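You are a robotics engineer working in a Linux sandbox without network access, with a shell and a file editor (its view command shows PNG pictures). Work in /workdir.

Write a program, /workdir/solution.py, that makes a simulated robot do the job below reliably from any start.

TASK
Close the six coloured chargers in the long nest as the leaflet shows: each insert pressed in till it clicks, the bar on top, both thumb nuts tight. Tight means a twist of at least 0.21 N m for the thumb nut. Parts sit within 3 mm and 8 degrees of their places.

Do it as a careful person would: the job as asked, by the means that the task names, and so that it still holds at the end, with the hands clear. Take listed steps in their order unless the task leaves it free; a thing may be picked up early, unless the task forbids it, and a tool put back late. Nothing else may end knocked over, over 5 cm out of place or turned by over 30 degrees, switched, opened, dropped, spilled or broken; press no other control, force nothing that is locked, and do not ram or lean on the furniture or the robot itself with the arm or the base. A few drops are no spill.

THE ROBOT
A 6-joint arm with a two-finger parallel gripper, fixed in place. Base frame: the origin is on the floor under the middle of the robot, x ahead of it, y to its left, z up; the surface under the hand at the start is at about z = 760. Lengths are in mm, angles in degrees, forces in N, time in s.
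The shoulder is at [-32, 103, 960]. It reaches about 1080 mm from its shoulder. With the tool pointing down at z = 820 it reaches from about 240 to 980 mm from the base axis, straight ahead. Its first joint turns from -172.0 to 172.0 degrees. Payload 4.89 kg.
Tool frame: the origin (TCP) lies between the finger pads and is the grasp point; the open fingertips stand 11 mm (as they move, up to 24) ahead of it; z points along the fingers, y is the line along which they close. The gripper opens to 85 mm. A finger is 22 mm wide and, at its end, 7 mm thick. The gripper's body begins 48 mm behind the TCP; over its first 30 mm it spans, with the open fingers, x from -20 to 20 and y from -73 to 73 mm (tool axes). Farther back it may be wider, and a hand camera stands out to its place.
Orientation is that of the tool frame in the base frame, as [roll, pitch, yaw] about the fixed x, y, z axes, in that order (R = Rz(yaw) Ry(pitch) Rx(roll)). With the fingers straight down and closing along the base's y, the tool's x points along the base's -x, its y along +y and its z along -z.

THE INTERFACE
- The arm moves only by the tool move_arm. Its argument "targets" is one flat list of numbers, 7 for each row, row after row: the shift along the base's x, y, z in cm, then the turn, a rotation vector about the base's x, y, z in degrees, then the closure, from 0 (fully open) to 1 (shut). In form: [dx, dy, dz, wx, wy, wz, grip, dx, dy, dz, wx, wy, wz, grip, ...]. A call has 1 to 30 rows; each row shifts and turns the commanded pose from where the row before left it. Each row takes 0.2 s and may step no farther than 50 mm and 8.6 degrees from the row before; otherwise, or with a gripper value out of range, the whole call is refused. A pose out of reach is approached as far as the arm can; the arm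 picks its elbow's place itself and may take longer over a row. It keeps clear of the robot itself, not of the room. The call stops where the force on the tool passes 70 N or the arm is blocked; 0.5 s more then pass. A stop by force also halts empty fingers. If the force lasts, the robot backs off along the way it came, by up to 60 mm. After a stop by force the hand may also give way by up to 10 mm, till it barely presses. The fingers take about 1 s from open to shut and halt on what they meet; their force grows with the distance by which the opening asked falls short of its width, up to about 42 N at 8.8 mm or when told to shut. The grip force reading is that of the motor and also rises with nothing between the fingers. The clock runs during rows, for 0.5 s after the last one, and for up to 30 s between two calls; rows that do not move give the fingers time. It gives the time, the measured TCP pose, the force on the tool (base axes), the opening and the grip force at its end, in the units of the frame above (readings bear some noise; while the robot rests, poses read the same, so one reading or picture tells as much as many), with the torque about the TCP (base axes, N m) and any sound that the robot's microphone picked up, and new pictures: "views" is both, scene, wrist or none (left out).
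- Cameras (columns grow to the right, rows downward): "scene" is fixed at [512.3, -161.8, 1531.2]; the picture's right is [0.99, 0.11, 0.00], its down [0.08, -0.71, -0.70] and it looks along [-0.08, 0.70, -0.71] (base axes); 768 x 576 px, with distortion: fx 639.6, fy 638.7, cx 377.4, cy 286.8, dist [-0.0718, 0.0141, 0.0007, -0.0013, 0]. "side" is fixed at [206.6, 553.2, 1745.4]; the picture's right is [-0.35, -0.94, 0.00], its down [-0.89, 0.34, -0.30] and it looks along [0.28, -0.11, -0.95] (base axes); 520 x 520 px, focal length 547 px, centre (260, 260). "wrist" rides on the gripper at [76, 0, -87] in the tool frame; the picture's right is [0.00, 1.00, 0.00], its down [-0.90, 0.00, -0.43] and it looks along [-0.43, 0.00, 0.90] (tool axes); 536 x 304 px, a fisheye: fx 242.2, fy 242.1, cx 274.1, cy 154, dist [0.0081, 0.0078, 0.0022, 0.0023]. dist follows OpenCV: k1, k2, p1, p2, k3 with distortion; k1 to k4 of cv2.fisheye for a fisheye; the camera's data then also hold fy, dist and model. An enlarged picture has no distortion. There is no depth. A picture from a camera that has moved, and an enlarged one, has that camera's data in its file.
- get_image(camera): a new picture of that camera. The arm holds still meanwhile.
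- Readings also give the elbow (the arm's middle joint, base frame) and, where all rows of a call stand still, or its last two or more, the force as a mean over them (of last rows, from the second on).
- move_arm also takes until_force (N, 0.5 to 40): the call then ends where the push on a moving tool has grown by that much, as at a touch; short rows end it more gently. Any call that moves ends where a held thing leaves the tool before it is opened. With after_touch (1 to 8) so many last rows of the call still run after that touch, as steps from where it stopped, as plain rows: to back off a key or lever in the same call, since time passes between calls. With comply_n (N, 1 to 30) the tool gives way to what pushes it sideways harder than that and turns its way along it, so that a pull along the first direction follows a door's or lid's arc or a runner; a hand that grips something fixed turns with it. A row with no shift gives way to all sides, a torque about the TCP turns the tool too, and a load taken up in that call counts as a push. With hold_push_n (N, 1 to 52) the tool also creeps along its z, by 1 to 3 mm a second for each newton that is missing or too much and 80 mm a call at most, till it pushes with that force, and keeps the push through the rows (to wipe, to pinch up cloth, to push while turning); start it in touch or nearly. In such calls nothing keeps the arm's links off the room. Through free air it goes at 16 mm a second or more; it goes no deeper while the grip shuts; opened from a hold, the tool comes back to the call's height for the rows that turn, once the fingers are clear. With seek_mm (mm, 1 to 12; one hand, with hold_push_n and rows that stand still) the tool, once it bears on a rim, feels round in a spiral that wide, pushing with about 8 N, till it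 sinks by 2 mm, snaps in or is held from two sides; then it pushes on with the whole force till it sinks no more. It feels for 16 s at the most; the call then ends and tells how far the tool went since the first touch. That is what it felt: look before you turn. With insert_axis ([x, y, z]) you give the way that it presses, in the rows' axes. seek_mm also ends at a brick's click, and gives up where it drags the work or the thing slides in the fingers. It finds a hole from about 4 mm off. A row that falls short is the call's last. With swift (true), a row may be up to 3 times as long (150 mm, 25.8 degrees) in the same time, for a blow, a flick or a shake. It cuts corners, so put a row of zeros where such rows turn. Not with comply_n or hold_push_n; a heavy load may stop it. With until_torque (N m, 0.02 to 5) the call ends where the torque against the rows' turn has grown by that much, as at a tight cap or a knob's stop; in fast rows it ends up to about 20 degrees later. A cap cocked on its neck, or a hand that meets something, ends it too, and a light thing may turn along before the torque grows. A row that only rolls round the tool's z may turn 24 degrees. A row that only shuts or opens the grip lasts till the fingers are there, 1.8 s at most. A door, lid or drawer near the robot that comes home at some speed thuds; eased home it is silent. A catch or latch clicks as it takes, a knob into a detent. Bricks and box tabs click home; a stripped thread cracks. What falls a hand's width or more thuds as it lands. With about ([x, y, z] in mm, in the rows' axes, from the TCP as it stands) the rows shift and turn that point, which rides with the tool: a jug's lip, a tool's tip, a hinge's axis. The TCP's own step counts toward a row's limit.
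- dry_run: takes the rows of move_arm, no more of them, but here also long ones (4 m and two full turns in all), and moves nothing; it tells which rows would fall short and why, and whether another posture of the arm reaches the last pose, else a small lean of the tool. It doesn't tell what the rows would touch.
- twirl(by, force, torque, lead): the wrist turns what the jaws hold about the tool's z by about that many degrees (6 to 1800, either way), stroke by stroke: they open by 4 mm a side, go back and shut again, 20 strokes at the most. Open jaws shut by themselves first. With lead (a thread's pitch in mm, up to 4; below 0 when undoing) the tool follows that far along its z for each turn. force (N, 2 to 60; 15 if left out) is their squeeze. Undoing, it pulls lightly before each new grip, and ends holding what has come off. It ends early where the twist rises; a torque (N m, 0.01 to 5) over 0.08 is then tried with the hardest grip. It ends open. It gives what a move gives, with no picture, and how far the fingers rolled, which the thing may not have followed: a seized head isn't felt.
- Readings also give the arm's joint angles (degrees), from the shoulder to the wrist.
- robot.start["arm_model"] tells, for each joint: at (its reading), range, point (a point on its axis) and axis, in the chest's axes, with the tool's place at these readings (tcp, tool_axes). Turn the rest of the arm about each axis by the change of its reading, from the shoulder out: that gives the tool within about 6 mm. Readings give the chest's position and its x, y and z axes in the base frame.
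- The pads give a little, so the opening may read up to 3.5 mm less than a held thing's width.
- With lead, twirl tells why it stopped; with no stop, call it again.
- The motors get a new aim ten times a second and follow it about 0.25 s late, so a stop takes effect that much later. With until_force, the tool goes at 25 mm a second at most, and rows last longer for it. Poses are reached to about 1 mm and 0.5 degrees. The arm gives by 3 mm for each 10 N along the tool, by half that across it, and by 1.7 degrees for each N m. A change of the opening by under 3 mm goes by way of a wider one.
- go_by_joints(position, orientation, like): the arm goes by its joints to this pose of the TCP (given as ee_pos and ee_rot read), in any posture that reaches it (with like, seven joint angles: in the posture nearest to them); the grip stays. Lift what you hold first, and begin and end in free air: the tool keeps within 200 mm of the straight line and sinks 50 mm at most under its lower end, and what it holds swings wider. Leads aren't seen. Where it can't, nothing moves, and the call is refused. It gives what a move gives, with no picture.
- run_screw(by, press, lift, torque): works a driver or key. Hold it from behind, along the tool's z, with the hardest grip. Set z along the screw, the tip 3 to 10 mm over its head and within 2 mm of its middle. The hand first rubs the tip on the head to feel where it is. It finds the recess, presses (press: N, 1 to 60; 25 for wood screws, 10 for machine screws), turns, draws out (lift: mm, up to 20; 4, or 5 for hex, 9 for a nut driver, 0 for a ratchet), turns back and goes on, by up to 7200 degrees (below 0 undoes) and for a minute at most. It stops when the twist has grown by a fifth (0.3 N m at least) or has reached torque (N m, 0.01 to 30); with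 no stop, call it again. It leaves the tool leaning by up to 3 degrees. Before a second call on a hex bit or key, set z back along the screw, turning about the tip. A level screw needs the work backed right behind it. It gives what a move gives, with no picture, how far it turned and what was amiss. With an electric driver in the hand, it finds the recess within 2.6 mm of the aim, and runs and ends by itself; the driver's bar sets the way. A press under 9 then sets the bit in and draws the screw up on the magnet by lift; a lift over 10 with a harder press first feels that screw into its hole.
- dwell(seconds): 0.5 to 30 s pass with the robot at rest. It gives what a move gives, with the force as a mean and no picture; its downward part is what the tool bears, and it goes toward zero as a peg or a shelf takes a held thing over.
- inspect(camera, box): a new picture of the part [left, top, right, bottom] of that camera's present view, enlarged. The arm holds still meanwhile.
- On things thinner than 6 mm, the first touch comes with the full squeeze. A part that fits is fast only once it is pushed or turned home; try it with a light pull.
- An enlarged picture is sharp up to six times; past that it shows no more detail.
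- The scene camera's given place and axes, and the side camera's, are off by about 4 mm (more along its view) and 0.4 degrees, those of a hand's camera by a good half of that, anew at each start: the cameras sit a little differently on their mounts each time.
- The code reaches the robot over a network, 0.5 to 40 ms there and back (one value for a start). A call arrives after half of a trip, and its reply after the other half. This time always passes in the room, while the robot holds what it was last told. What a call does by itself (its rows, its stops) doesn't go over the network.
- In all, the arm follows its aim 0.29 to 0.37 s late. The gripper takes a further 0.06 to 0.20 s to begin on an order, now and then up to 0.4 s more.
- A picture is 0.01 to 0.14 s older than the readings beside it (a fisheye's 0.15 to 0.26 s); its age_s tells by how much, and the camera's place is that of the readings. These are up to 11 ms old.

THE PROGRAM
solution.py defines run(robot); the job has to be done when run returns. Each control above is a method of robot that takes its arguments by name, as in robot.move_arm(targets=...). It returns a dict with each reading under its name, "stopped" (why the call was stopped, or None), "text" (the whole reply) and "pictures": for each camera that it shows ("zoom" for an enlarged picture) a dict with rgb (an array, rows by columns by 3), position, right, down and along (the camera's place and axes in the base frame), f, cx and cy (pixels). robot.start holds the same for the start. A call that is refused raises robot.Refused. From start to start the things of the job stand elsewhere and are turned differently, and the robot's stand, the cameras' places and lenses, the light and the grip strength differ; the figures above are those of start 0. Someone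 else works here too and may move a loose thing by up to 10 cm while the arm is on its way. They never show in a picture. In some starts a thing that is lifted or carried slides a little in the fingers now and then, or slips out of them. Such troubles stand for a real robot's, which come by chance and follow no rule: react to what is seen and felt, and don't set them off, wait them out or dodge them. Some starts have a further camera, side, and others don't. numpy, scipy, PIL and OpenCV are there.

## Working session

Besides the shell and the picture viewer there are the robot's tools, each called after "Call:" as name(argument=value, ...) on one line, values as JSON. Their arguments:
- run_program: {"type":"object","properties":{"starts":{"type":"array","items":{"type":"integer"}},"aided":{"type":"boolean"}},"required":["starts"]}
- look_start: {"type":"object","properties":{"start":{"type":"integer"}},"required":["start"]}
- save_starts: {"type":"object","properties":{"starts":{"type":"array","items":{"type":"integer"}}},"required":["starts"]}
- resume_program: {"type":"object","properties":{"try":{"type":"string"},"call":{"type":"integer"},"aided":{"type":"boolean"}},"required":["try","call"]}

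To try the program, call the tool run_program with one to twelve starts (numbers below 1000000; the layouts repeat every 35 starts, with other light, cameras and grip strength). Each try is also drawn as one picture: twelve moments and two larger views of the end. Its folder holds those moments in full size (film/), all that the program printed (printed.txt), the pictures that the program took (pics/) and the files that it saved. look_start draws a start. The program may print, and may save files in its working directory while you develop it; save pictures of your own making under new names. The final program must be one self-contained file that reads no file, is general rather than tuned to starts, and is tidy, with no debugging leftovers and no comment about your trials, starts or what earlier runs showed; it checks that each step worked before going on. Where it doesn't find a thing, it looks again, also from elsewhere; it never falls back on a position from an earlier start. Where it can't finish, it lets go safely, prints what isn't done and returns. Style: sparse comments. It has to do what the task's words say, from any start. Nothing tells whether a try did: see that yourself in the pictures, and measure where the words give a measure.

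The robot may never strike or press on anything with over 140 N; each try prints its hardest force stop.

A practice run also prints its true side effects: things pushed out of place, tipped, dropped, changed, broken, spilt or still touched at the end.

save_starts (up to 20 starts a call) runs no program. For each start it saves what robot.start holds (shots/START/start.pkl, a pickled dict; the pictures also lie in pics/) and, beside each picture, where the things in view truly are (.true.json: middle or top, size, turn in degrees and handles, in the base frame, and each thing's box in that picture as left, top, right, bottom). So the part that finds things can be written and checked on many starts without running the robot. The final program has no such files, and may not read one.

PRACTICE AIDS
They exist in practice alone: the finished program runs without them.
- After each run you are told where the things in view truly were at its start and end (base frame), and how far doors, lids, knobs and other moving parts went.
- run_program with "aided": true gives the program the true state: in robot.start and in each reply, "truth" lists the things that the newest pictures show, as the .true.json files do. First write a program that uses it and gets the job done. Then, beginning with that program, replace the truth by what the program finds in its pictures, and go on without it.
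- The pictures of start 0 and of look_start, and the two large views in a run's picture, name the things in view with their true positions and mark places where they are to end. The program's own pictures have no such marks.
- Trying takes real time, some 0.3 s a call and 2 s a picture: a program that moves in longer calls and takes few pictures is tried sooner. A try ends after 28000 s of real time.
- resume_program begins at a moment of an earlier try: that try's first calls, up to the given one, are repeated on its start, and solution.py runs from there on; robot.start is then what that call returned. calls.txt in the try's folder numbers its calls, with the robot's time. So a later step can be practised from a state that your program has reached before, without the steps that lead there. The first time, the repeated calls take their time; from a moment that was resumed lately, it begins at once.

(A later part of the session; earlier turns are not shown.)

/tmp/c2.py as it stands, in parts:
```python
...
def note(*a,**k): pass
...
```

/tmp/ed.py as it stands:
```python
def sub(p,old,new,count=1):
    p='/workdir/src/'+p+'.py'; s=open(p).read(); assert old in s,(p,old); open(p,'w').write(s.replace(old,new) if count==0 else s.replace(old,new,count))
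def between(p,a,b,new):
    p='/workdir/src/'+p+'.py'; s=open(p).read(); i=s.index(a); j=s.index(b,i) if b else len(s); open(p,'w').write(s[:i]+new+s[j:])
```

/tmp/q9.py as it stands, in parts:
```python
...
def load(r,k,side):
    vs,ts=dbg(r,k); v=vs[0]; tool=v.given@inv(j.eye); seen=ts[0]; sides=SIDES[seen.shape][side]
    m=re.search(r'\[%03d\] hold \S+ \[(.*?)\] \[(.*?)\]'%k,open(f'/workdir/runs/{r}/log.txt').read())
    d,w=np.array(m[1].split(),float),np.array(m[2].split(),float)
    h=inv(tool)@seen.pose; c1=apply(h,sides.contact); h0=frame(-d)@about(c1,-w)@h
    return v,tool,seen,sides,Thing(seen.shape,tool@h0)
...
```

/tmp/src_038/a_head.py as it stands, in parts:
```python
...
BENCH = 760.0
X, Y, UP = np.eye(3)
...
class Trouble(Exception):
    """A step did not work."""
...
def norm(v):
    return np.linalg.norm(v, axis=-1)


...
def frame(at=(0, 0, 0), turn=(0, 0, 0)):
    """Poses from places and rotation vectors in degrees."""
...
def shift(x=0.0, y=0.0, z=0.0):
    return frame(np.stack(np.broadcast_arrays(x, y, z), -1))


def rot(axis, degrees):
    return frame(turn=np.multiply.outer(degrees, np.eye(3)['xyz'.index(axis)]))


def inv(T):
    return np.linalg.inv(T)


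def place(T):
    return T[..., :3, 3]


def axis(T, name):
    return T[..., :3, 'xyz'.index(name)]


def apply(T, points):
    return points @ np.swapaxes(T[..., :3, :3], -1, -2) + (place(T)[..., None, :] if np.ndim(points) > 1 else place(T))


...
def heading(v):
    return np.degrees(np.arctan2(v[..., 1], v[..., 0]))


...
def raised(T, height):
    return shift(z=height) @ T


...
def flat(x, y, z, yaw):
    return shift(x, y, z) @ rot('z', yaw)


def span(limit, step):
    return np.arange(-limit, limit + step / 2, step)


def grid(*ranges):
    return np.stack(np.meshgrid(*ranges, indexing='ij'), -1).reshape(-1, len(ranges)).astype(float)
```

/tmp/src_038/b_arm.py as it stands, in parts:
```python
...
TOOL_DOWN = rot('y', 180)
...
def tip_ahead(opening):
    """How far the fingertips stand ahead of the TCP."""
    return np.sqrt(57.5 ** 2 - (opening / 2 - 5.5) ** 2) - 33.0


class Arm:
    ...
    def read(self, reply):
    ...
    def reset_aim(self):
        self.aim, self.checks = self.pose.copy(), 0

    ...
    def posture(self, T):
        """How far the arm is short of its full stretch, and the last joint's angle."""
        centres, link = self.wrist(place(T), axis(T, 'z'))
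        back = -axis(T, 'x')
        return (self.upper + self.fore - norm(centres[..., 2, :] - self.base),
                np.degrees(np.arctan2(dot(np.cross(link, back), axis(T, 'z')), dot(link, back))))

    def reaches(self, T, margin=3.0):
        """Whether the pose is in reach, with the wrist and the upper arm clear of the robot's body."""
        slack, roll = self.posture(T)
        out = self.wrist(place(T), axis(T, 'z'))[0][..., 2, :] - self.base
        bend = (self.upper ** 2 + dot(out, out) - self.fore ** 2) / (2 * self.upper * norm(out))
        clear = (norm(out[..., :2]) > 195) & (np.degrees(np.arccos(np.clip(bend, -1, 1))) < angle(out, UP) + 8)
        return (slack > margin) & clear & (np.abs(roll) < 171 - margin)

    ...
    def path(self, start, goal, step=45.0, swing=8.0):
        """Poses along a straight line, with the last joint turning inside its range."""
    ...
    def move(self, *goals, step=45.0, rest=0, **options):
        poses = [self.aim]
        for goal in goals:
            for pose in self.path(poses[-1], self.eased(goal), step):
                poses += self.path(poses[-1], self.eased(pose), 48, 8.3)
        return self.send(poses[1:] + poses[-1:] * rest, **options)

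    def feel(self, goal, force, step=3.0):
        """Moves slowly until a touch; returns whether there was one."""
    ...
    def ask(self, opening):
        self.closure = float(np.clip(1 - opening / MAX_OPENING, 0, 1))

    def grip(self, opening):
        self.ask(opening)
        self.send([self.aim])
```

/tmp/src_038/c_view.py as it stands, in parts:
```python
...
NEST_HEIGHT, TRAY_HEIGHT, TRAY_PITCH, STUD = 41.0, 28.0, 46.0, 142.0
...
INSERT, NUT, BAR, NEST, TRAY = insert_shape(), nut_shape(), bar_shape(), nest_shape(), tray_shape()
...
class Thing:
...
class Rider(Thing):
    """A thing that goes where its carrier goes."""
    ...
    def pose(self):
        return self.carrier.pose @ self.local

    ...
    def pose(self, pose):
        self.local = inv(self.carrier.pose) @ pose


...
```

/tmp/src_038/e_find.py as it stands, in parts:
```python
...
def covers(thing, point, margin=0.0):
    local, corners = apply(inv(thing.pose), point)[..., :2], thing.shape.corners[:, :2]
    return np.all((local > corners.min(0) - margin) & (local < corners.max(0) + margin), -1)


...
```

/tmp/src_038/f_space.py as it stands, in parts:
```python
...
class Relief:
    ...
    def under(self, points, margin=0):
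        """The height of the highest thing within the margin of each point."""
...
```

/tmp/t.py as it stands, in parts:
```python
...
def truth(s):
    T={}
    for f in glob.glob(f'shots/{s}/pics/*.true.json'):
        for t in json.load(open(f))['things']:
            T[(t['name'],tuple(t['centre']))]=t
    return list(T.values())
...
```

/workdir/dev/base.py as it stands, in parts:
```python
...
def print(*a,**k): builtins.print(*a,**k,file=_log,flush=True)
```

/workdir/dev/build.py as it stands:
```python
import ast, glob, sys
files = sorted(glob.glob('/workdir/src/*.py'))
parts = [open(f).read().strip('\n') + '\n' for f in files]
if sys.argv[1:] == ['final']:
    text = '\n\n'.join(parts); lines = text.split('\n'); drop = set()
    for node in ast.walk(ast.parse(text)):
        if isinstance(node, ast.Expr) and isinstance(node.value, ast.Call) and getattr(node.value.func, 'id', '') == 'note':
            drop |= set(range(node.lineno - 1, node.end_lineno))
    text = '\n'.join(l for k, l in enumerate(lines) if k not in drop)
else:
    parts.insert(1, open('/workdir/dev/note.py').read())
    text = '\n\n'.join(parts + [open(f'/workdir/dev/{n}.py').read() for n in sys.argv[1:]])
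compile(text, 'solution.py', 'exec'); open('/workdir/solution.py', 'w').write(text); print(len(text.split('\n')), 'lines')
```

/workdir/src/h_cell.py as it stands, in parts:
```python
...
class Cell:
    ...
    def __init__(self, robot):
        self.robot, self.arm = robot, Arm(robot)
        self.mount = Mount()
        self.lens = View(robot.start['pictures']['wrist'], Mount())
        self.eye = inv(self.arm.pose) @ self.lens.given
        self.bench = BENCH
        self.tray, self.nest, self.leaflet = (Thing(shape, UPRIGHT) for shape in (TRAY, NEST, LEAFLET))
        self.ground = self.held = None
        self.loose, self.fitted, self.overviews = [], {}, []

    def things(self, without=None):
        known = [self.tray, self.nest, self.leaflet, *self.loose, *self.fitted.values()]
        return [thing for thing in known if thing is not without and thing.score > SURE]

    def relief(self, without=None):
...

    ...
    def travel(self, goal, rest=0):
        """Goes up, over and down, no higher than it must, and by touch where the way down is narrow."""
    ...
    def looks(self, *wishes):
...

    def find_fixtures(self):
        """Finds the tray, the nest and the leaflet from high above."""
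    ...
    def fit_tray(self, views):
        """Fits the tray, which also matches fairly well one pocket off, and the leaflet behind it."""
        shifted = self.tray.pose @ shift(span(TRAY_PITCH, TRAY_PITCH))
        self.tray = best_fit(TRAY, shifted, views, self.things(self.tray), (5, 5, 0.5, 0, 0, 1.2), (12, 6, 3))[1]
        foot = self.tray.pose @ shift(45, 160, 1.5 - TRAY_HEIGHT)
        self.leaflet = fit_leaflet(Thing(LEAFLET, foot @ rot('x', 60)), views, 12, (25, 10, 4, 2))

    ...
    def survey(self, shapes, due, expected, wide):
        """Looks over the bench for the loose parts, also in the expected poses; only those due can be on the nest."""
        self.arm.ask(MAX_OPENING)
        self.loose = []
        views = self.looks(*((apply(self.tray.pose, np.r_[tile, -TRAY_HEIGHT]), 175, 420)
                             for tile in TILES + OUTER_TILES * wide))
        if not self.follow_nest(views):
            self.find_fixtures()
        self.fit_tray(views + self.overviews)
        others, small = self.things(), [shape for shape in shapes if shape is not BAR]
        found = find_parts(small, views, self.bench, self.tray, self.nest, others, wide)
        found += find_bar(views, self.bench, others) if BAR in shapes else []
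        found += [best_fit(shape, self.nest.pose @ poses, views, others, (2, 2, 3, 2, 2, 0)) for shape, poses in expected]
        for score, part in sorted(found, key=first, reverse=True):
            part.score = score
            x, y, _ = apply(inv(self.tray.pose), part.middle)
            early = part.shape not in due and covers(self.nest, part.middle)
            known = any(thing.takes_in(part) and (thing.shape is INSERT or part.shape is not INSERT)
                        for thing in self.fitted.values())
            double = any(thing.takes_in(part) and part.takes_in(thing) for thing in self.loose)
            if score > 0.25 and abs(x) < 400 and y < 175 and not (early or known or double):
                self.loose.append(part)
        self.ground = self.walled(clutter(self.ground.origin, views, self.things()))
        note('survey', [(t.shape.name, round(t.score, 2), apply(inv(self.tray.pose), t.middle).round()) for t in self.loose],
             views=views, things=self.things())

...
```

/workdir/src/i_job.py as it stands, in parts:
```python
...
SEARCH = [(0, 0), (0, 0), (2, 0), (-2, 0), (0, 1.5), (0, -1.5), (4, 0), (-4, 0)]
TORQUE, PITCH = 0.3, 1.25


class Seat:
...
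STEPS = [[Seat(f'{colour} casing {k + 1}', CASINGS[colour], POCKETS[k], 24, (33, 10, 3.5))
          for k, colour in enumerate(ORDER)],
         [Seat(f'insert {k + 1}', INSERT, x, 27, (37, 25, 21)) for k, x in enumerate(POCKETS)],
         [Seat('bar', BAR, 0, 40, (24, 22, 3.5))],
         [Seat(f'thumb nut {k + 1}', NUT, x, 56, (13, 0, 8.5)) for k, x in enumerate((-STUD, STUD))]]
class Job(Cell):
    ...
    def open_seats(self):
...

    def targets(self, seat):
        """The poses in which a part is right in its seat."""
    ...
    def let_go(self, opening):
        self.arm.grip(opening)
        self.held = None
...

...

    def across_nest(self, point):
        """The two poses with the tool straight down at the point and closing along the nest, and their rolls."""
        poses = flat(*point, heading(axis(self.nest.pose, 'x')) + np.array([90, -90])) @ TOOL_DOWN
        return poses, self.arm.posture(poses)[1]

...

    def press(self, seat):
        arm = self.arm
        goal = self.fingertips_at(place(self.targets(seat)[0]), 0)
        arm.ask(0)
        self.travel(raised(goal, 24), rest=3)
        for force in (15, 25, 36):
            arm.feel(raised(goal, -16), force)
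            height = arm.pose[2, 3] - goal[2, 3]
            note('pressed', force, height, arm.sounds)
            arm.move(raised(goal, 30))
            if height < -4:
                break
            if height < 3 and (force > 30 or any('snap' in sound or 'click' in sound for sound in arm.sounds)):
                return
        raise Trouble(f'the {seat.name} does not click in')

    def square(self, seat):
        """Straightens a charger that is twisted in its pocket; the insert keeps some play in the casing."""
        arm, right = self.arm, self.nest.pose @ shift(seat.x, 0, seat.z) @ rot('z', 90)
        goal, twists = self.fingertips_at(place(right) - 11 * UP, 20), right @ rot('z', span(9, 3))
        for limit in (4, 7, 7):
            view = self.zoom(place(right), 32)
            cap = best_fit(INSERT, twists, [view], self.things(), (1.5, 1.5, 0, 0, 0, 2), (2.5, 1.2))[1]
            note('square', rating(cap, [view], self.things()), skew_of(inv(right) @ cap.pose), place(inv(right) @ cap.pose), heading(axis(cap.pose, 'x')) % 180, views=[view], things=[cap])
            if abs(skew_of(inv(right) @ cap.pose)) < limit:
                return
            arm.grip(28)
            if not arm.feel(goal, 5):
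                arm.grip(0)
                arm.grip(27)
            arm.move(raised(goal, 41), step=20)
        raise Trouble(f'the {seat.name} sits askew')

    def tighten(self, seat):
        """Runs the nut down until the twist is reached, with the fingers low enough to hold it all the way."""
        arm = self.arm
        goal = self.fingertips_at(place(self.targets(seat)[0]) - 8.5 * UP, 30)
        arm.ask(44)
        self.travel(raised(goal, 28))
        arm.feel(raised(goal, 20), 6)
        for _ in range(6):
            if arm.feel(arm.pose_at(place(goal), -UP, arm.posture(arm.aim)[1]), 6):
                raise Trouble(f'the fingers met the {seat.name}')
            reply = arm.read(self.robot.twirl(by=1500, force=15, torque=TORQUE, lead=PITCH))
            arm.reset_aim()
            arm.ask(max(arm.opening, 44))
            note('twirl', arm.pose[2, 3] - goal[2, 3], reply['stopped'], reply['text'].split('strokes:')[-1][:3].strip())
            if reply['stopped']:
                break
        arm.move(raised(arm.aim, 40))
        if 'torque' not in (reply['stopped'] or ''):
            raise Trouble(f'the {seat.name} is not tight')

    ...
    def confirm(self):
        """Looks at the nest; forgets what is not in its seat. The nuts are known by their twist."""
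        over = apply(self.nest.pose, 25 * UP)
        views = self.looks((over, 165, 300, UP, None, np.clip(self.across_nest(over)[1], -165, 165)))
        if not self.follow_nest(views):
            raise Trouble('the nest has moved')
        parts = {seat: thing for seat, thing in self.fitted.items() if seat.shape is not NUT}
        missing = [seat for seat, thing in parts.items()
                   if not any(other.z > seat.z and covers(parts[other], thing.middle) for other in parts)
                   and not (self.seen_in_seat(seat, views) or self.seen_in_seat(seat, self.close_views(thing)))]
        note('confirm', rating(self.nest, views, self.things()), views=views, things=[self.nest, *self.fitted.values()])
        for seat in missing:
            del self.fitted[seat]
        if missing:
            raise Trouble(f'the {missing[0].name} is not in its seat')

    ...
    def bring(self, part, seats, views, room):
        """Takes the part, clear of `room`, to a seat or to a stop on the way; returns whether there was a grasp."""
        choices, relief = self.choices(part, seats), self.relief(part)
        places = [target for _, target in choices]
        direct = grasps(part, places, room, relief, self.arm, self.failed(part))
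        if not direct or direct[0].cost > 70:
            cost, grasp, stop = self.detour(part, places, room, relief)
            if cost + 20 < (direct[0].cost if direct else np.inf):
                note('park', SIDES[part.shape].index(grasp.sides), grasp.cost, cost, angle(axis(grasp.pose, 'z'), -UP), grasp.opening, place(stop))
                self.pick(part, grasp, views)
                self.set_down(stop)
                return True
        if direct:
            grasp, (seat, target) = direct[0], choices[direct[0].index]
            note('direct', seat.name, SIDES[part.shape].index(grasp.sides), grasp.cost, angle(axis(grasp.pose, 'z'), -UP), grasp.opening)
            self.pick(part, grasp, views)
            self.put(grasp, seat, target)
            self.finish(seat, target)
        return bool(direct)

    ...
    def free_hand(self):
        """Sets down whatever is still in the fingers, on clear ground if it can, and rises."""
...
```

Call:
save_starts(starts=[21,22,23,24,25,26,27])

```text
shots/21: start.pkl, pics/000_scene.true.json, pics/000_wrist.true.json, pics/000_side.true.json
shots/22: start.pkl, pics/000_scene.true.json, pics/000_wrist.true.json, pics/000_side.true.json
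shots/23: start.pkl, pics/000_scene.true.json, pics/000_wrist.true.json, pics/000_side.true.json
shots/24: start.pkl, pics/000_scene.true.json, pics/000_wrist.true.json, pics/000_side.true.json
shots/25: start.pkl, pics/000_scene.true.json, pics/000_wrist.true.json, pics/000_side.true.json
shots/26: start.pkl, pics/000_scene.true.json, pics/000_wrist.true.json, pics/000_side.true.json
shots/27: start.pkl, pics/000_scene.true.json, pics/000_wrist.true.json, pics/000_side.true.json
```

```bash
cd /workdir; cat > /tmp/barlean.py <<'E'
import sys; sys.path.insert(0,'/workdir/dev')
from offline import *
for s in range(28):
    try: st=pickle.load(open(f'/workdir/shots/{s}/start.pkl','rb'))
    except Exception as e: print(s,'-'); continue
    class R: start=st
    arm=Arm(R)
    T=truth(s); b=[t for t in T if t['name']=='clamp bar']; n=[t for t in T if t['name']=='closing nest']
    if not b: print(s,'no bar'); continue
    b=b[0]; c=np.array(b['centre'],float)
    P=flat(c[0],c[1],c[2]+6,b['yaw'])
    best=None
    for lean in np.arange(0,25,.5):
        for sg in (1,-1):
            for flip in (0,180):
                tool=P@rot('x',sg*lean)@TOOL_DOWN@rot('z',flip)@shift(z=6-24)
                if arm.reaches(tool) and best is None: best=lean
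    nn=apply(inv(P),np.array(n[0]['centre'],float)) if n else None
    print(s,c,b['yaw'],b.get('size'),'lean',best,'slack',arm.posture(P@TOOL_DOWN@shift(z=-18))[0].round(),'nest',nn, arm.hand, arm.knuckle)
E
python3 /tmp/barlean.py; grep -h "park 0\|direct bar" runs/03[2-7]*/log.txt | awk '{print}' | grep -i "bar\|38.0\|34.5\|31.5" | sort -k9 -n | tail -20
```

```text
0 [624. 593. 792.] -45.0 [320.0, 26.0, 12.0] lean 0.0 slack 103.0 nest [-124.45 -280.01    8.  ] 242.00000251751237 99.99569381421804
1 [660. 582. 794.] 137.0 [320.0, 26.0, 12.0] lean 0.0 slack 85.0 nest [-17.62 265.23   6.  ] 242.01998774668712 99.94023918471727
2 [695. 593. 792.] -45.0 [320.0, 26.0, 12.0] lean 0.0 slack 52.0 nest [  67.18 -266.58    8.  ] 242.00000186298251 99.9400275073974
3 [695. 664. 792.] -45.0 [320.0, 26.0, 12.0] lean 0.5 slack 2.0 nest [ -98.99 -281.43    8.  ] 241.98999967604232 100.0229932283589
4 [695. 664. 792.] -45.0 [320.0, 26.0, 12.0] lean 0.5 slack 2.0 nest [  16.97 -254.56    8.  ] 242.00000204979136 100.00449493779682
5 [649. 621. 792.] -44.0 [320.0, 26.0, 12.0] lean 0.0 slack 66.0 nest [  24.53 -255.73    8.  ] 242.00000000239615 100.09940059112773
6 [766. 381. 792.] -45.0 [320.0, 26.0, 12.0] lean 0.0 slack 119.0 nest [  -9.19 -280.72    8.  ] 242.11002485813577 99.99124898012232
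7 [601. 768. 794.] 127.0 [320.0, 26.0, 12.0] lean 5.0 slack -19.0 nest [-67.16 279.75   6.  ] 242.0201101124627 100.01443164944877
8 [624. 664. 792.] -45.0 [320.0, 26.0, 12.0] lean 0.0 slack 50.0 nest [  -9.9  -287.09    8.  ] 242.00999534868214 99.94848923875003
9 [659. 629. 792.] -45.0 [320.0, 26.0, 12.0] lean 0.0 slack 53.0 nest [  27.58 -275.06    8.  ] 242.11000659433176 100.01323329788946
10 [695. 593. 792.] -45.0 [320.0, 26.0, 12.0] lean 0.0 slack 53.0 nest [ -43.84 -261.63    8.  ] 242.03028901228805 100.01958250138908
11 [695. 523. 792.] -45.0 [320.0, 26.0, 12.0] lean 0.0 slack 99.0 nest [  89.8  -289.21    8.  ] 242.10000003020903 99.97249614386723
12 [730. 558. 792.] -45.0 [320.0, 26.0, 12.0] lean 0.0 slack 49.0 nest [ -94.75 -260.22    8.  ] 242.00999610160613 99.96199470413193
13 [624. 593. 792.] -45.0 [320.0, 26.0, 12.0] lean 0.0 slack 103.0 nest [  31.11 -274.36    8.  ] 242.0900054878552 100.00698366892703
14 [660. 558. 792.] -45.0 [320.0, 26.0, 12.0] lean 0.0 slack 102.0 nest [ -84.15 -287.79    8.  ] 242.0100132729079 99.96605541825683
15 [730. 699. 792.] -45.0 [320.0, 26.0, 12.0] lean 11.0 slack -47.0 nest [  79.2  -280.01    8.  ] 242.10000552226958 99.97163260635392
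16 [730. 629. 792.] -45.0 [320.0, 26.0, 12.0] lean 0.5 slack 2.0 nest [-135.06 -252.44    8.  ] 242.100000593118 100.06447777645676
17 [730. 629. 792.] -45.0 [320.0, 26.0, 12.0] lean 0.5 slack 2.0 nest [ 115.97 -282.84    8.  ] 242.09011948255142 99.9477410963457
18 [801. 629. 792.] -45.0 [320.0, 26.0, 12.0] lean 12.0 slack -51.0 nest [  38.89 -262.34    8.  ] 242.0099956171624 99.94998971712883
19 [659. 629. 792.] -45.0 [320.0, 26.0, 12.0] lean 0.0 slack 53.0 nest [ -54.45 -277.89    8.  ] 242.07000412077718 100.0862580546213
20 [695. 735. 792.] -45.0 [320.0, 26.0, 12.0] lean 12.0 slack -51.0 nest [  76.37 -271.53    8.  ] 242.100000209183 99.98064762030877
21 [725. 618. 794.] 138.0 [320.0, 26.0, 12.0] lean 0.0 slack 12.0 nest [-26.08 272.56   6.  ] 242.13000854096006 99.92248091862207
22 [589. 629. 792.] -45.0 [320.0, 26.0, 12.0] lean 0.0 slack 99.0 nest [  97.58 -284.26    8.  ] 242.11000762926355 99.97647375649314
23 [660. 629. 792.] -45.0 [320.0, 26.0, 12.0] lean 0.0 slack 52.0 nest [  26.16 -275.06    8.  ] 242.1000071483674 100.03727574570974
24 [589. 699. 792.] -45.0 [320.0, 26.0, 12.0] lean 0.0 slack 44.0 nest [ -53.74 -282.84    8.  ] 242.00000027587794 99.9536385847857
25 [730. 629. 792.] -45.0 [320.0, 26.0, 12.0] lean 0.5 slack 2.0 nest [  41.72 -277.89    8.  ] 242.00000335719528 100.02803794426994
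26 [648. 637. 792.] -33.0 [320.0, 26.0, 12.0] lean 0.0 slack 54.0 nest [ -20.23 -251.61    8.  ] 242.00000112715688 99.95728815008405
27 [695. 593. 792.] -45.0 [320.0, 26.0, 12.0] lean 0.0 slack 52.0 nest [  12.02 -280.72    8.  ] 242.00999684980906 99.96924701313301
t=1315 cpu=541  direct bar 0 2.18 7.25 38.0
t=1633 cpu=729  direct bar 0 0.02 0.07 38.0
t=1991 cpu=769  park 0 26.97 26.97 59.9 41.7 [337.25 334.59 775.64]
t=558 cpu=131  direct bar 0 31.59 6.8 38.0
t=670 cpu=159  direct bar 0 3.81 0.2 38.0
t=690 cpu=187  direct bar 0 3.82 0.23 38.0
t=703 cpu=77  direct bar 0 19.95 2.65 38.0
t=728 cpu=165  direct bar 0 19.97 2.72 38.0
t=748 cpu=172  direct bar 0 0.02 0.06 38.0
t=750 cpu=169  direct bar 0 3.8 0.15 38.0
t=760 cpu=195  direct bar 0 38.14 7.81 38.0
t=774 cpu=193  direct bar 0 3.9 0.49 38.0
t=785 cpu=169  direct bar 0 22.53 2.94 38.0
t=786 cpu=77  direct bar 0 22.44 2.63 38.0
t=789 cpu=182  direct bar 0 3.83 0.27 38.0
t=810 cpu=139  direct bar 0 3.79 0.15 38.0
t=836 cpu=184  direct bar 0 22.44 2.64 38.0
t=845 cpu=191  direct bar 0 3.86 0.37 38.0
t=872 cpu=177  direct bar 0 0.18 0.59 38.0
t=936 cpu=206  direct bar 0 3.81 0.19 38.0
```

```bash
cd /workdir; cat /tmp/ed.py; cat src/d_fit.py src/e_find.py
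```

```text
def sub(p,old,new,count=1):
    p='/workdir/src/'+p+'.py'; s=open(p).read(); assert old in s,(p,old); open(p,'w').write(s.replace(old,new) if count==0 else s.replace(old,new,count))
def between(p,a,b,new):
    p='/workdir/src/'+p+'.py'; s=open(p).read(); i=s.index(a); j=s.index(b,i) if b else len(s); open(p,'w').write(s[:i]+new+s[j:])
# ---------------------------------------------------------------- fitting shapes to pictures

PROFILE = np.linspace(-1, 1, 41)


def edge_strength(step, change):
    """Steps of log colour, weighed against the expected change."""
    size = np.maximum(dot(step, change), 0.3 * norm(step))
    return size ** 2 / (size ** 2 + 0.2 ** 2)


def neighbours(thing, others):
    """The things that can stand in front of this one."""
    def radius(t):
        return norm(t.shape.corners - t.shape.middle).max()
    return [t for t in others if t is not thing and norm(t.middle - thing.middle) < radius(t) + radius(thing) + 25]


def trace(thing, view, others, reach):
    """The thing's visible edges, and the picture's edge strength across each, out to `reach` mm."""
    points, along, out, change = thing.shape.contours(*thing.outlook(view))
    points, along, out = apply(thing.pose, points), along @ thing.pose[:3, :3].T, out @ thing.pose[:3, :3].T
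    seen = view.shows(points, others) & (norm(np.cross(along, unit(points - place(view.camera)))) > 0.25)
    if seen.sum() < 6:
        return None
    points, along, out, change = points[seen], along[seen], out[seen], change[seen]
    uv, scale = view.project(points), view.scale(points.mean(0))
    along = unit(view.project(points + 0.1 * along) - uv)
    across = along[:, ::-1] * [1, -1]
    across *= np.where(dot(across, view.project(points + 0.1 * out) - uv) > 0, 1, -1)[:, None]
    step = reach * scale * (PROFILE[1] - PROFILE[0])
    span = max(1, int(round(1.8 / step)))
    offsets = step * np.arange(-(len(PROFILE) // 2) - span, len(PROFILE) // 2 + span + 1)
    line = uv[:, None] + offsets[:, None] * across[:, None]
    rgb = (view.colours(line + 0.8 * along[:, None]) + view.colours(line - 0.8 * along[:, None])) / 2
    slope = norm(ndimage.gaussian_filter1d(rgb, max(0.6, 0.7 / step), axis=1, order=1, mode='nearest')) + 1e-3
    crest = (slope / ndimage.maximum_filter1d(slope, 2 * span + 1, axis=1))[:, span:-span] ** 4
    logs = np.log(rgb + 10)
    return points, across / scale, crest * edge_strength(logs[:, :-2 * span] - logs[:, 2 * span:], change[:, None]), scale


def motions(points, basis):
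    """How points move for small shifts (mm) and turns (degrees) of a frame."""
    axes = basis[:3, :3].T[:, None]
    return np.concatenate([np.broadcast_to(axes, (3, *points.shape)), np.radians(np.cross(axes, points - place(basis)))])


def best_sample(strength, weight, slopes, reach, spread, rounds=4, count=400):
    """A wide random search for the small motion that puts the most edges on edges."""
    random = np.random.default_rng(0)
    rows, centre, width = np.arange(len(strength)), np.zeros(len(spread)), spread
    for blur in np.geomspace(3, 1, rounds):
        soft = np.pad(ndimage.gaussian_filter1d(ndimage.maximum_filter1d(strength, int(blur) | 1, axis=1), blur, axis=1)
                      * weight[:, None], ((0, 0), (1, 1)), mode='mean')
        tries = centre + width * random.standard_normal((count, len(spread)))
        tries[0] = centre
        index = np.clip((tries @ slopes.T / reach + 1) * (len(PROFILE) // 2) + 1.5, 0, len(PROFILE) + 1).astype(int)
        merit = soft[rows, index].sum(1) / weight.sum() - 0.002 * np.sum((tries / spread) ** 2, 1)
        best = tries[np.argsort(-merit)[:count // 25]]
        centre, width = best[:4].mean(0), 1.2 * best.std(0)
    return centre


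def fit(thing, views, others=(), spread=(2, 2, 2, 3, 3, 3), basis=None, reaches=(4.0, 2.0), mount=None):
    """Moves the thing until its edges lie on those in the views; can also correct the camera's mount."""
    basis = frame(thing.middle) if basis is None else basis
    spread = np.r_[spread, [2.5, 2.5, 2.5, 0.3, 0.3, 0.3] if mount else []] + 1e-3
    others, moved = neighbours(thing, others), np.zeros(len(spread))
    for level, reach in enumerate(reaches):
        strength, weight, slopes = [], [], []
        for view in views:
            traced = trace(thing, view, others, reach)
            if traced:
                points, across, values, scale = traced
                moves = motions(points, basis)
                if mount:
                    moves = np.r_[moves, -motions(points, view.camera) * (view.mount is mount)]
                slopes.append(dot(view.project(points + 0.1 * moves) - view.project(points), across).T / 0.1)
                strength.append(values)
                weight.append(np.full(len(points), min(scale, 5.0)))
        if not strength:
            break
        strength, weight, slopes = np.concatenate(strength), np.concatenate(weight), np.concatenate(slopes)
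        change = best_sample(strength, weight, slopes, reach, spread) if level == 0 else np.zeros(len(spread))
        for width in reach * np.geomspace(0.2, 0.1, 6):
            gap = reach * PROFILE - (slopes @ change)[:, None]
            pull = strength ** 2 * np.exp(-0.5 * (gap / width) ** 2)
            trust = 0.1 * weight ** 2 * pull.max(1)
            target = (pull * gap).sum(1) / (pull.sum(1) + 1e-6)
            change += np.linalg.solve(slopes.T @ (trust[:, None] * slopes) + np.diag(spread ** -2.0),
                                      slopes.T @ (trust * target) - (moved + change) / spread ** 2)
        moved += change
        thing.pose = basis @ frame(change[:3], change[3:6]) @ inv(basis) @ thing.pose
        if mount:
            mount.error = mount.error @ frame(change[6:9], change[9:])
    return thing


def rating(thing, views, others=(), doubt=10):
    """The share of the thing's visible edges that the views bear out, times that of its colours."""
    others = neighbours(thing, others)
    edges, tones = np.zeros(2), np.zeros((len(TONES), 2))
    for view in views:
        scale = view.scale(thing.middle)
        traced = trace(thing, view, others, 2 * (0.25 + 0.9 / scale))
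        if not traced:
            continue
        edges += scale * np.array([traced[2][:, np.abs(PROFILE) <= 0.5].max(1).sum(), len(traced[2])])
        points, tone = thing.shape.faces(*thing.outlook(view))
        points = apply(thing.pose, points)
        seen = view.shows(points, others)
        if seen.any():
            alike = likeness(view.colours(view.project(points[seen])[None])[0])[np.arange(seen.sum()), tone[seen]]
            np.add.at(tones, tone[seen], scale * np.c_[alike, np.ones(len(alike))])
    weight = np.sqrt(tones[:, 1])
    return edges[0] / (edges[1] + doubt) * (weight @ (tones[:, 0] / (tones[:, 1] + 1e-6))) / (weight.sum() + 1e-6)


class Plan:
    """A picture redrawn as seen from above on a level plane, for matching top views of shapes."""

    def __init__(self, view, centre, half, cell):
        self.view, self.centre, self.cell = view, centre, cell
        self.count = int(half / cell)
        steps = cell * np.arange(-self.count, self.count + 1)
        points = centre + lifted(grid(steps, steps), 0)
        size = (len(steps), len(steps))
        blur = 0.4 * cell * view.scale(centre)
        uv = view.project(points).reshape(*size, 2).astype(np.float32)
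        rgb = cv2.remap(cv2.GaussianBlur(view.rgb, (0, 0), blur), uv[..., 0], uv[..., 1], cv2.INTER_LINEAR,
                        borderMode=cv2.BORDER_REPLICATE).astype(np.float32)
        coarse = points.reshape(*size, 3)[4::8, 4::8]
        free = view.shows(coarse.reshape(-1, 3)) | ~view.holds(coarse.reshape(-1, 3))
        self.valid = view.holds(points).reshape(size) & (cv2.resize(np.uint8(free.reshape(coarse.shape[:2])), size) > 0)
        self.tones = likeness(rgb)
        self.slopes = np.array(np.gradient(np.log(np.moveaxis(rgb, -1, 0) + 10), axis=(1, 2))) * 2.5
        self.layers = {}

    def layer(self, key):
        if key not in self.layers:
            if isinstance(key, int):
                values = self.tones[..., key]
            else:
                cos, sin = np.cos(key[0] * np.pi / 8), np.sin(key[0] * np.pi / 8)
                weights = np.multiply.outer([[-cos, -sin], [sin, -cos]], key[1:])
                inwards, sideways = np.tensordot(np.float32(weights), self.slopes)
                size = np.maximum(inwards - 1.5 * np.abs(sideways), 0) ** 2
                values = cv2.dilate(size / (size + 0.15 ** 2), np.ones((3, 3), np.uint8))
            values = np.pad(np.where(self.valid, np.uint8(values * 100), 20), 80, constant_values=20)
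            self.layers[key] = [[values[i::2, j::2].copy() for j in (0, 1)] for i in (0, 1)]
        return self.layers[key]

    def tally(self, points, keys):
        total = np.zeros((self.count, self.count), np.uint16)
        for (i, j), key in zip(np.rint(points[:, :2] / self.cell).astype(int) + 80, keys):
            total += self.layer(key)[i % 2][j % 2][i // 2:i // 2 + self.count, j // 2:j // 2 + self.count]
        return total / np.float32(100 * max(len(points), 1))

    def matches(self, shape, rest, yaws, count, least):
        """Likely poses of a shape that rests as given, with its top in this plane."""
        up = rest[2, :3]
        (points, _, out, change), (spots, tone) = shape.contours(1e4 * up, up), shape.faces(1e4 * up, up)
        top = apply(rest, shape.corners)[:, 2].max()
        middle = np.r_[apply(rest, shape.middle)[:2], top]
        some, few = slice(None, None, len(points) // 60 + 1), slice(None, None, len(spots) // 30 + 1)
        best, best_yaw = np.zeros((2, self.count, self.count), np.float32)
        for yaw in yaws:
            T = rot('z', yaw) @ frame(-middle) @ rest
            sectors = np.rint(heading(out[some] @ T[:3, :3].T) / 22.5).astype(int) % 16
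            score = self.tally(apply(T, points[some]), [(s, *c) for s, c in zip(sectors, change[some].round(2))])
            score *= self.tally(apply(T, spots[few]), tone[few].tolist())
            best_yaw[score > best] = yaw
            best = np.maximum(best, score)
        peaks = np.argwhere((best == ndimage.maximum_filter(best, 7)) & (best > least))
        peaks = sorted(map(tuple, peaks), key=lambda p: -best[p])[:count]
        return [(best[p], frame(self.centre + self.cell * np.r_[2 * np.array(p) - self.count, 0])
                 @ rot('z', best_yaw[p]) @ frame(-middle) @ rest) for p in peaks]


def better_flip(thing, views, others):
    """An insert or a nut has much the same outline the other way round; a nut's collar shows only faintly."""
    if thing.shape not in (INSERT, NUT):
        return thing
    turn, lean = (rot('z', 180), 0) if thing.shape is INSERT else (about((0, 0, -5.5), (0, 180, 0)), 0.05)
    return max((thing, Thing(thing.shape, thing.pose @ turn)), key=lambda t: rating(t, views, others) - lean * t.pose[2, 2])


def best_fit(shape, poses, views, others, spread, reaches=(4.0, 2.0), enough=1.0):
    """Fits from each starting pose until one is good enough: (rating, thing)."""
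    best = (-1.0, None)
    for pose in poses:
        thing = better_flip(fit(Thing(shape, pose), views, others, spread, reaches=reaches), views, others)
        best = max(best, (rating(thing, views, others), thing), key=first)
        if best[0] > enough:
            break
    return best
# ---------------------------------------------------------------- finding things

HALF_TURN, FULL_TURN = np.arange(0, 180, 10), np.arange(0, 360, 10)
LEVELS = (17, 50, 88)
SLANTS = [rot('x', tilt) @ rot('z', spin) for tilt in range(0, 181, 20)
          for spin in np.linspace(0, 360, int(1.5 + 17 * np.sin(np.radians(tilt))), endpoint=False)]


def ways_to_rest(shape, fallen):
    """Attitude, yaws to try, and the height of the top over the bench for a part on bench, tray, nest or casings."""
    def lying(name, turns, height, yaws=FULL_TURN):
        supports = [0, TRAY_HEIGHT, NEST_HEIGHT] + fallen * [NEST_HEIGHT + 25]
        return [(rot(name, turn), yaws, np.add(height, supports)) for turn in turns]

    if shape is INSERT:
        return [(UPRIGHT, HALF_TURN, (38, 49, 68))] + lying('x', (87, -87), 16.5) + fallen * lying('y', (87, -87), 37)
    if shape is NUT:
        return ([(UPRIGHT, [0], (16, 42, 57, 97)[:3 + fallen])]
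                + fallen * (lying('x', [180], 16, [0]) + lying('x', [90], 29.2)))
    return ([(UPRIGHT, HALF_TURN, (57, 62, 65))] + lying('x', [90], 20.4)
            + fallen * (lying('y', [90], 38) + lying('x', [180], 57, HALF_TURN)))


def on_level(view, point, z):
    eye = place(view.camera)
    return eye + (point - eye) * (z - eye[2]) / (point[2] - eye[2])


def aimed_at(view, z):
    camera = view.camera
    return on_level(view, apply(camera, np.r_[(view.size / 2 - view.centre) / view.focal, 1]), z)


def covers(thing, point, margin=0.0):
    local, corners = apply(inv(thing.pose), point)[..., :2], thing.shape.corners[:, :2]
    return np.all((local > corners.min(0) - margin) & (local < corners.max(0) + margin), -1)


def find_large(shape, height, views, half, others=()):
    """The best match for the tray, the nest or the bar, with its rating."""
    cell = 2.5 if shape is BAR else 3.5
    yaws = np.arange(0, 360 if shape is TRAY else 180, 2.5)
    found = []
    for view in views:
        plan = Plan(view, aimed_at(view, height), half, cell)
        for _, pose in plan.matches(shape, UPRIGHT, yaws, 3, 0.1):
            thing = fit(Thing(shape, pose), [view], others, (6, 6, 0, 0, 0, 1.5), reaches=(14, 7))
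            found.append((rating(thing, [view], others), thing))
    return max(found, key=first, default=(0.0, None))


def find_bar(views, bench, others):
    """The bar, as a list of at most one (rating, thing)."""
    guess = find_large(BAR, bench + TRAY_HEIGHT + 8, views, 220)[1]
    if not guess:
        return []
    levels = [bench + 12, bench + TRAY_HEIGHT + 11, bench + NEST_HEIGHT + 12]
    slid = [raised(guess.pose, z - guess.pose[2, 3]) for z in levels]
    guess = best_fit(BAR, slid, views, others, (4, 4, 4, 1, 2, 2), (14, 5))[1]
    slid = sorted(guess.pose @ shift(span(150, 3)), key=lambda pose: -rating(Thing(BAR, pose), views, others))
    return [best_fit(BAR, slid[:2], views, others, (2, 2, 2, 1, 0.5, 1))]


def sticker_seen(nest, views):
    """How yellow the middle of the nest's -y wall looks, along all of the sticker's length."""
    points = apply(nest, grid(span(34, 2), [-35], [-12, -21.5]))
    shares = [likeness(view.colours(view.project(points)[None])[0])[:, TONES.index('yellow')] * view.shows(points)
              for view in views if apply(inv(nest), place(view.camera))[1] < -70]
    return np.median(np.max(shares, 0)) if shares else 0.0


def fit_leaflet(leaflet, views, spread, reaches):
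    """Fits the paper's outline, with the printed lines closed over."""
    views = [copy.copy(view) for view in views]
    for view in views:
        view.rgb = cv2.morphologyEx(view.rgb, cv2.MORPH_CLOSE, np.ones((5, 5), np.uint8))
    return fit(leaflet, views, (), (spread, spread, 0, 1, 0, spread / 6), leaflet.pose @ rot('x', -60), reaches)


def find_parts(shapes, views, bench, tray, nest, others, fallen):
    """Candidates for the loose parts, as (rating, thing)."""
    guesses = []
    for view, level in itertools.product(views, LEVELS):
        plan = Plan(view, aimed_at(view, bench + level), 0.55 * view.size[0] / view.scale(aimed_at(view, bench)), 1.0)
        for shape in shapes:
            for rest, yaws, tops in ways_to_rest(shape, fallen):
                supports = np.flatnonzero([min(LEVELS, key=lambda z: abs(z - top)) == level for top in tops])
                matches = plan.matches(shape, rest, yaws, 8 if rest is UPRIGHT else 4, 0.3) if len(supports) else []
                for (score, pose), support in itertools.product(matches, supports):
                    top = np.r_[apply(pose, shape.middle)[:2], bench + level]
                    at = on_level(view, top, bench + tops[support])
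                    if min(support, 2) == (2 if covers(nest, at, -3) else 1 if covers(tray, at, -6) else 0):
                        guesses.append((score, Thing(shape, frame(at - top) @ pose)))
    found, tried = [], []
    for _, thing in sorted(guesses, key=lambda g: -g[0]):
        if any(t.shape is thing.shape and norm(t.middle - thing.middle) < 7
               and angle(axis(t.pose, 'z'), axis(thing.pose, 'z')) < 25
               and abs(t.pose[2, 1] - thing.pose[2, 1]) < 0.5 for t in tried):
            continue
        tried.append(Thing(thing.shape, thing.pose))
        near = [view for view in views if view.holds(thing.middle, -10)]
        standing = thing.shape is INSERT and axis(thing.pose, 'z')[2] > 0.5
        tilt = 12 if standing else 3
        fit(thing, near, others, (2, 2, 2, tilt, tilt, 4), frame(place(thing.pose)) if standing else None, (5, 3))
        if standing:
            thing = better_flip(thing, near, others)
        found.append((rating(thing, near, others), thing))
    return found


def find_slanted(shape, near, views, others):
    """Likely poses, best first, of a part that may be propped up anyhow: matched in one view, ranged by all."""
    found = []
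    for view in views:
        sight = unit(place(view.camera) - near)
        turn, above = about(near, angle(sight, UP) * unit(np.cross(sight, UP))), copy.copy(view)
        above.given, above.fingers = turn @ view.given, []
        plan = Plan(above, near, 34, 1.0)
        matches = [match for rest in SLANTS for match in plan.matches(shape, rest, FULL_TURN, 1, 0.15)]
        for _, pose in sorted(matches, key=first, reverse=True)[:16]:
            pose = inv(turn) @ pose
            ray = unit(place(view.camera) - apply(pose, shape.middle))
            ranged = [Thing(shape, frame(step * ray) @ pose) for step in range(-12, 56, 4)]
            found.append(max(((rating(thing, views, others), thing) for thing in ranged), key=first))
    return [thing for _, thing in sorted(found, key=first, reverse=True)]
```

```bash
cd /workdir; python3 - <<'E'
exec(open('/tmp/ed.py').read())
sub('h_cell',"        self.bench = BENCH\n","        self.bench, self.drawn = BENCH, 0.0\n")
sub('h_cell',"shift(45, 160, 1.5 - TRAY_HEIGHT)","shift(45, 160 + self.drawn, 1.5 - TRAY_HEIGHT)")
sub('h_cell',"abs(x) < 400 and y < 175 and not","abs(x) < 400 and y < 175 + self.drawn and not")
between('i_job',"    def across_nest(self, point):","    def press(self, seat):",'''    def closing_along(self, thing, point):
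        """The two poses with the tool straight down at the point and closing along the thing, and their rolls."""
        poses = flat(*point, heading(axis(thing.pose, 'x')) + np.array([90, -90])) @ TOOL_DOWN
        return poses, self.arm.posture(poses)[1]

    def fingertips_at(self, thing, point, opening):
        poses, rolls = self.closing_along(thing, point)
        return poses[np.abs(rolls).argmin()] @ shift(z=-tip_ahead(opening))

    def draw_tray(self, bar):
        """Draws the tray nearer if the bar on it is too far for an upright hand; returns whether it did."""
        arm, tray, wall = self.arm, self.tray.pose, TRAY_PITCH - 22
        ways = np.arange(0, MOST_DRAWN - self.drawn, 2)
        fronts = apply(tray @ shift(y=-ways), grid(span(175, 5), [-100], [0]))
        way = ways[np.logical_and.accumulate(self.relief(self.tray).under(fronts, 4).max(1) < 8)].max(initial=0)
        note('room to draw', way)
        if way < 10 or not covers(self.tray, bar.middle) or arm.reaches(self.fingertips_at(bar, place(bar.pose), 26)):
            return False
        goal = self.fingertips_at(self.tray, apply(tray, np.array([0, -66, -5])), wall)
        arm.ask(wall + 12)
        self.travel(raised(goal, 14), rest=2)
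        if arm.feel(goal, 4) and arm.pose[2, 3] > goal[2, 3] + 2.5:
            raise Trouble('the fingers met the tray')
        arm.grip(wall - 6)
        start, gripped = place(arm.pose), abs(arm.opening - wall) < 3.5
        if gripped:
            arm.feel(frame(-way * axis(tray, 'y')) @ arm.aim, 15, 4)
        moved = frame((place(arm.pose) - start) * [1, 1, 0])
        note('drawn', place(moved), arm.opening)
        self.let_go(wall + 10)
        for thing in [part for part in self.loose if covers(self.tray, part.middle)] + [self.tray]:
            thing.pose = moved @ thing.pose
        self.drawn += norm(place(moved))
        self.overviews = self.looks((self.tray.middle, 320, 480))
        self.fit_tray(self.overviews)
        note('tray', place(inv(tray) @ self.tray.pose), views=self.overviews, things=self.things())
        if norm(place(moved)) < 5:
            raise Trouble('the tray did not come nearer')
        return True

''')
sub('i_job',"self.fingertips_at(place(self.targets(seat)[0]), 0)","self.fingertips_at(self.nest, place(self.targets(seat)[0]), 0)")
sub('i_job',"self.fingertips_at(place(right) - 11 * UP, 20)","self.fingertips_at(self.nest, place(right) - 11 * UP, 20)")
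sub('i_job',"self.fingertips_at(place(self.targets(seat)[0]) - 8.5 * UP, 30)","self.fingertips_at(self.nest, place(self.targets(seat)[0]) - 8.5 * UP, 30)")
sub('i_job',"self.across_nest(over)[1]","self.closing_along(self.nest, over)[1]")
sub('i_job',"TORQUE, PITCH = 0.3, 1.25\n","TORQUE, PITCH = 0.3, 1.25\nMOST_DRAWN = 39.0\n")
sub('i_job',"""        if not direct or direct[0].cost > 70:
""","""        if part.shape is BAR and (not direct or direct[0].cost > 40) and self.draw_tray(part):
            return True
        if not direct or direct[0].cost > 70:
""")
E
cat > dev/resume2.py <<'E'
def run(robot):
    START, DONE = eval(open('/workdir/dev/resume.cfg').read())
    class Proxy:
        start = pickle.load(open(f'/workdir/shots/{START}/start.pkl', 'rb'))
        def __getattr__(self, name): return getattr(robot, name)
    job = Job(Proxy()); job.arm.read(robot.start); job.arm.reset_aim()
    job.arm.move(raised(job.arm.aim, max(0, 1050 - job.arm.aim[2, 3])))
    job.fitted = {STEPS[2][0]: Thing(BAR, shift(z=-1e3))}; job.find_fixtures(); job.fitted = {}
    for seat in job.open_seats():
        if DONE(seat): job.fitted[seat] = Rider(seat.shape, job.targets(seat)[0], job.nest)
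    real = job.find_fixtures
    job.find_fixtures = lambda: setattr(job, 'find_fixtures', real)
    job.run(); job.free_hand(); print([s.name for s in job.open_seats()])
E
python3 dev/build.py resume2
```

```text
1835 lines
```

Call:
resume_program(try="038_start20", call=349, aided=true)

```text
start 20: the program ran to its end; ended at 1266 s after 127 calls; force stops 0; side effects: none; picture: runs/042_start20/film.png
truly, at the start (base frame, mm): closing nest middle [557.0, 489.0, 806.0], turned -43.0 degrees; blue casing middle [651.0, 593.0, 793.0], turned 45.0 degrees; red casing middle [767.0, 740.0, 788.0], turned -172.0 degrees; yellow casing middle [585.0, 658.0, 793.0], turned 45.0 degrees; yellow casing middle [683.0, 560.0, 793.0], turned 45.0 degrees; blue casing middle [482.0, 884.0, 788.0], turned 45.0 degrees; red casing middle [618.0, 625.0, 793.0], turned 45.0 degrees; clamp bar middle [695.0, 735.0, 792.0], turned -45.0 degrees; power insert middle [567.0, 769.0, 789.0], turned 45.0 degrees; power insert middle [744.0, 497.0, 767.0], turned 51.0 degrees; power insert middle [688.0, 821.0, 767.0], turned -139.0 degrees; power insert middle [665.0, 672.0, 789.0], turned 45.0 degrees; power insert middle [697.0, 639.0, 789.0], turned 45.0 degrees; power insert middle [503.0, 631.0, 767.0], turned -83.0 degrees; thumb nut middle [515.0, 775.0, 793.0], turned -45.0 degrees; thumb nut middle [735.0, 554.0, 793.0], turned -45.0 degrees
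truly, at the end (base frame, mm): closing nest middle [557.0, 489.0, 806.0], turned -43.0 degrees; blue casing middle [488.0, 555.0, 796.0], turned 48.0 degrees; red casing middle [627.0, 425.0, 796.0], turned 47.0 degrees; yellow casing middle [572.0, 477.0, 796.0], turned 47.0 degrees; yellow casing middle [544.0, 503.0, 796.0], turned 47.0 degrees; blue casing middle [599.0, 451.0, 796.0], turned -133.0 degrees; red casing middle [515.0, 529.0, 796.0], turned 47.0 degrees; clamp bar middle [557.0, 489.0, 835.0], turned 137.0 degrees; power insert middle [572.0, 477.0, 808.0], turned 47.0 degrees; power insert middle [627.0, 425.0, 808.0], turned 47.0 degrees; power insert middle [488.0, 555.0, 808.0], turned 48.0 degrees; power insert middle [515.0, 529.0, 808.0], turned 47.0 degrees; power insert middle [544.0, 503.0, 808.0], turned 47.0 degrees; power insert middle [599.0, 451.0, 808.0], turned 46.0 degrees; thumb nut middle [661.0, 393.0, 849.0], turned -140.0 degrees; thumb nut middle [453.0, 586.0, 849.0], turned -120.0 degrees
[]
```

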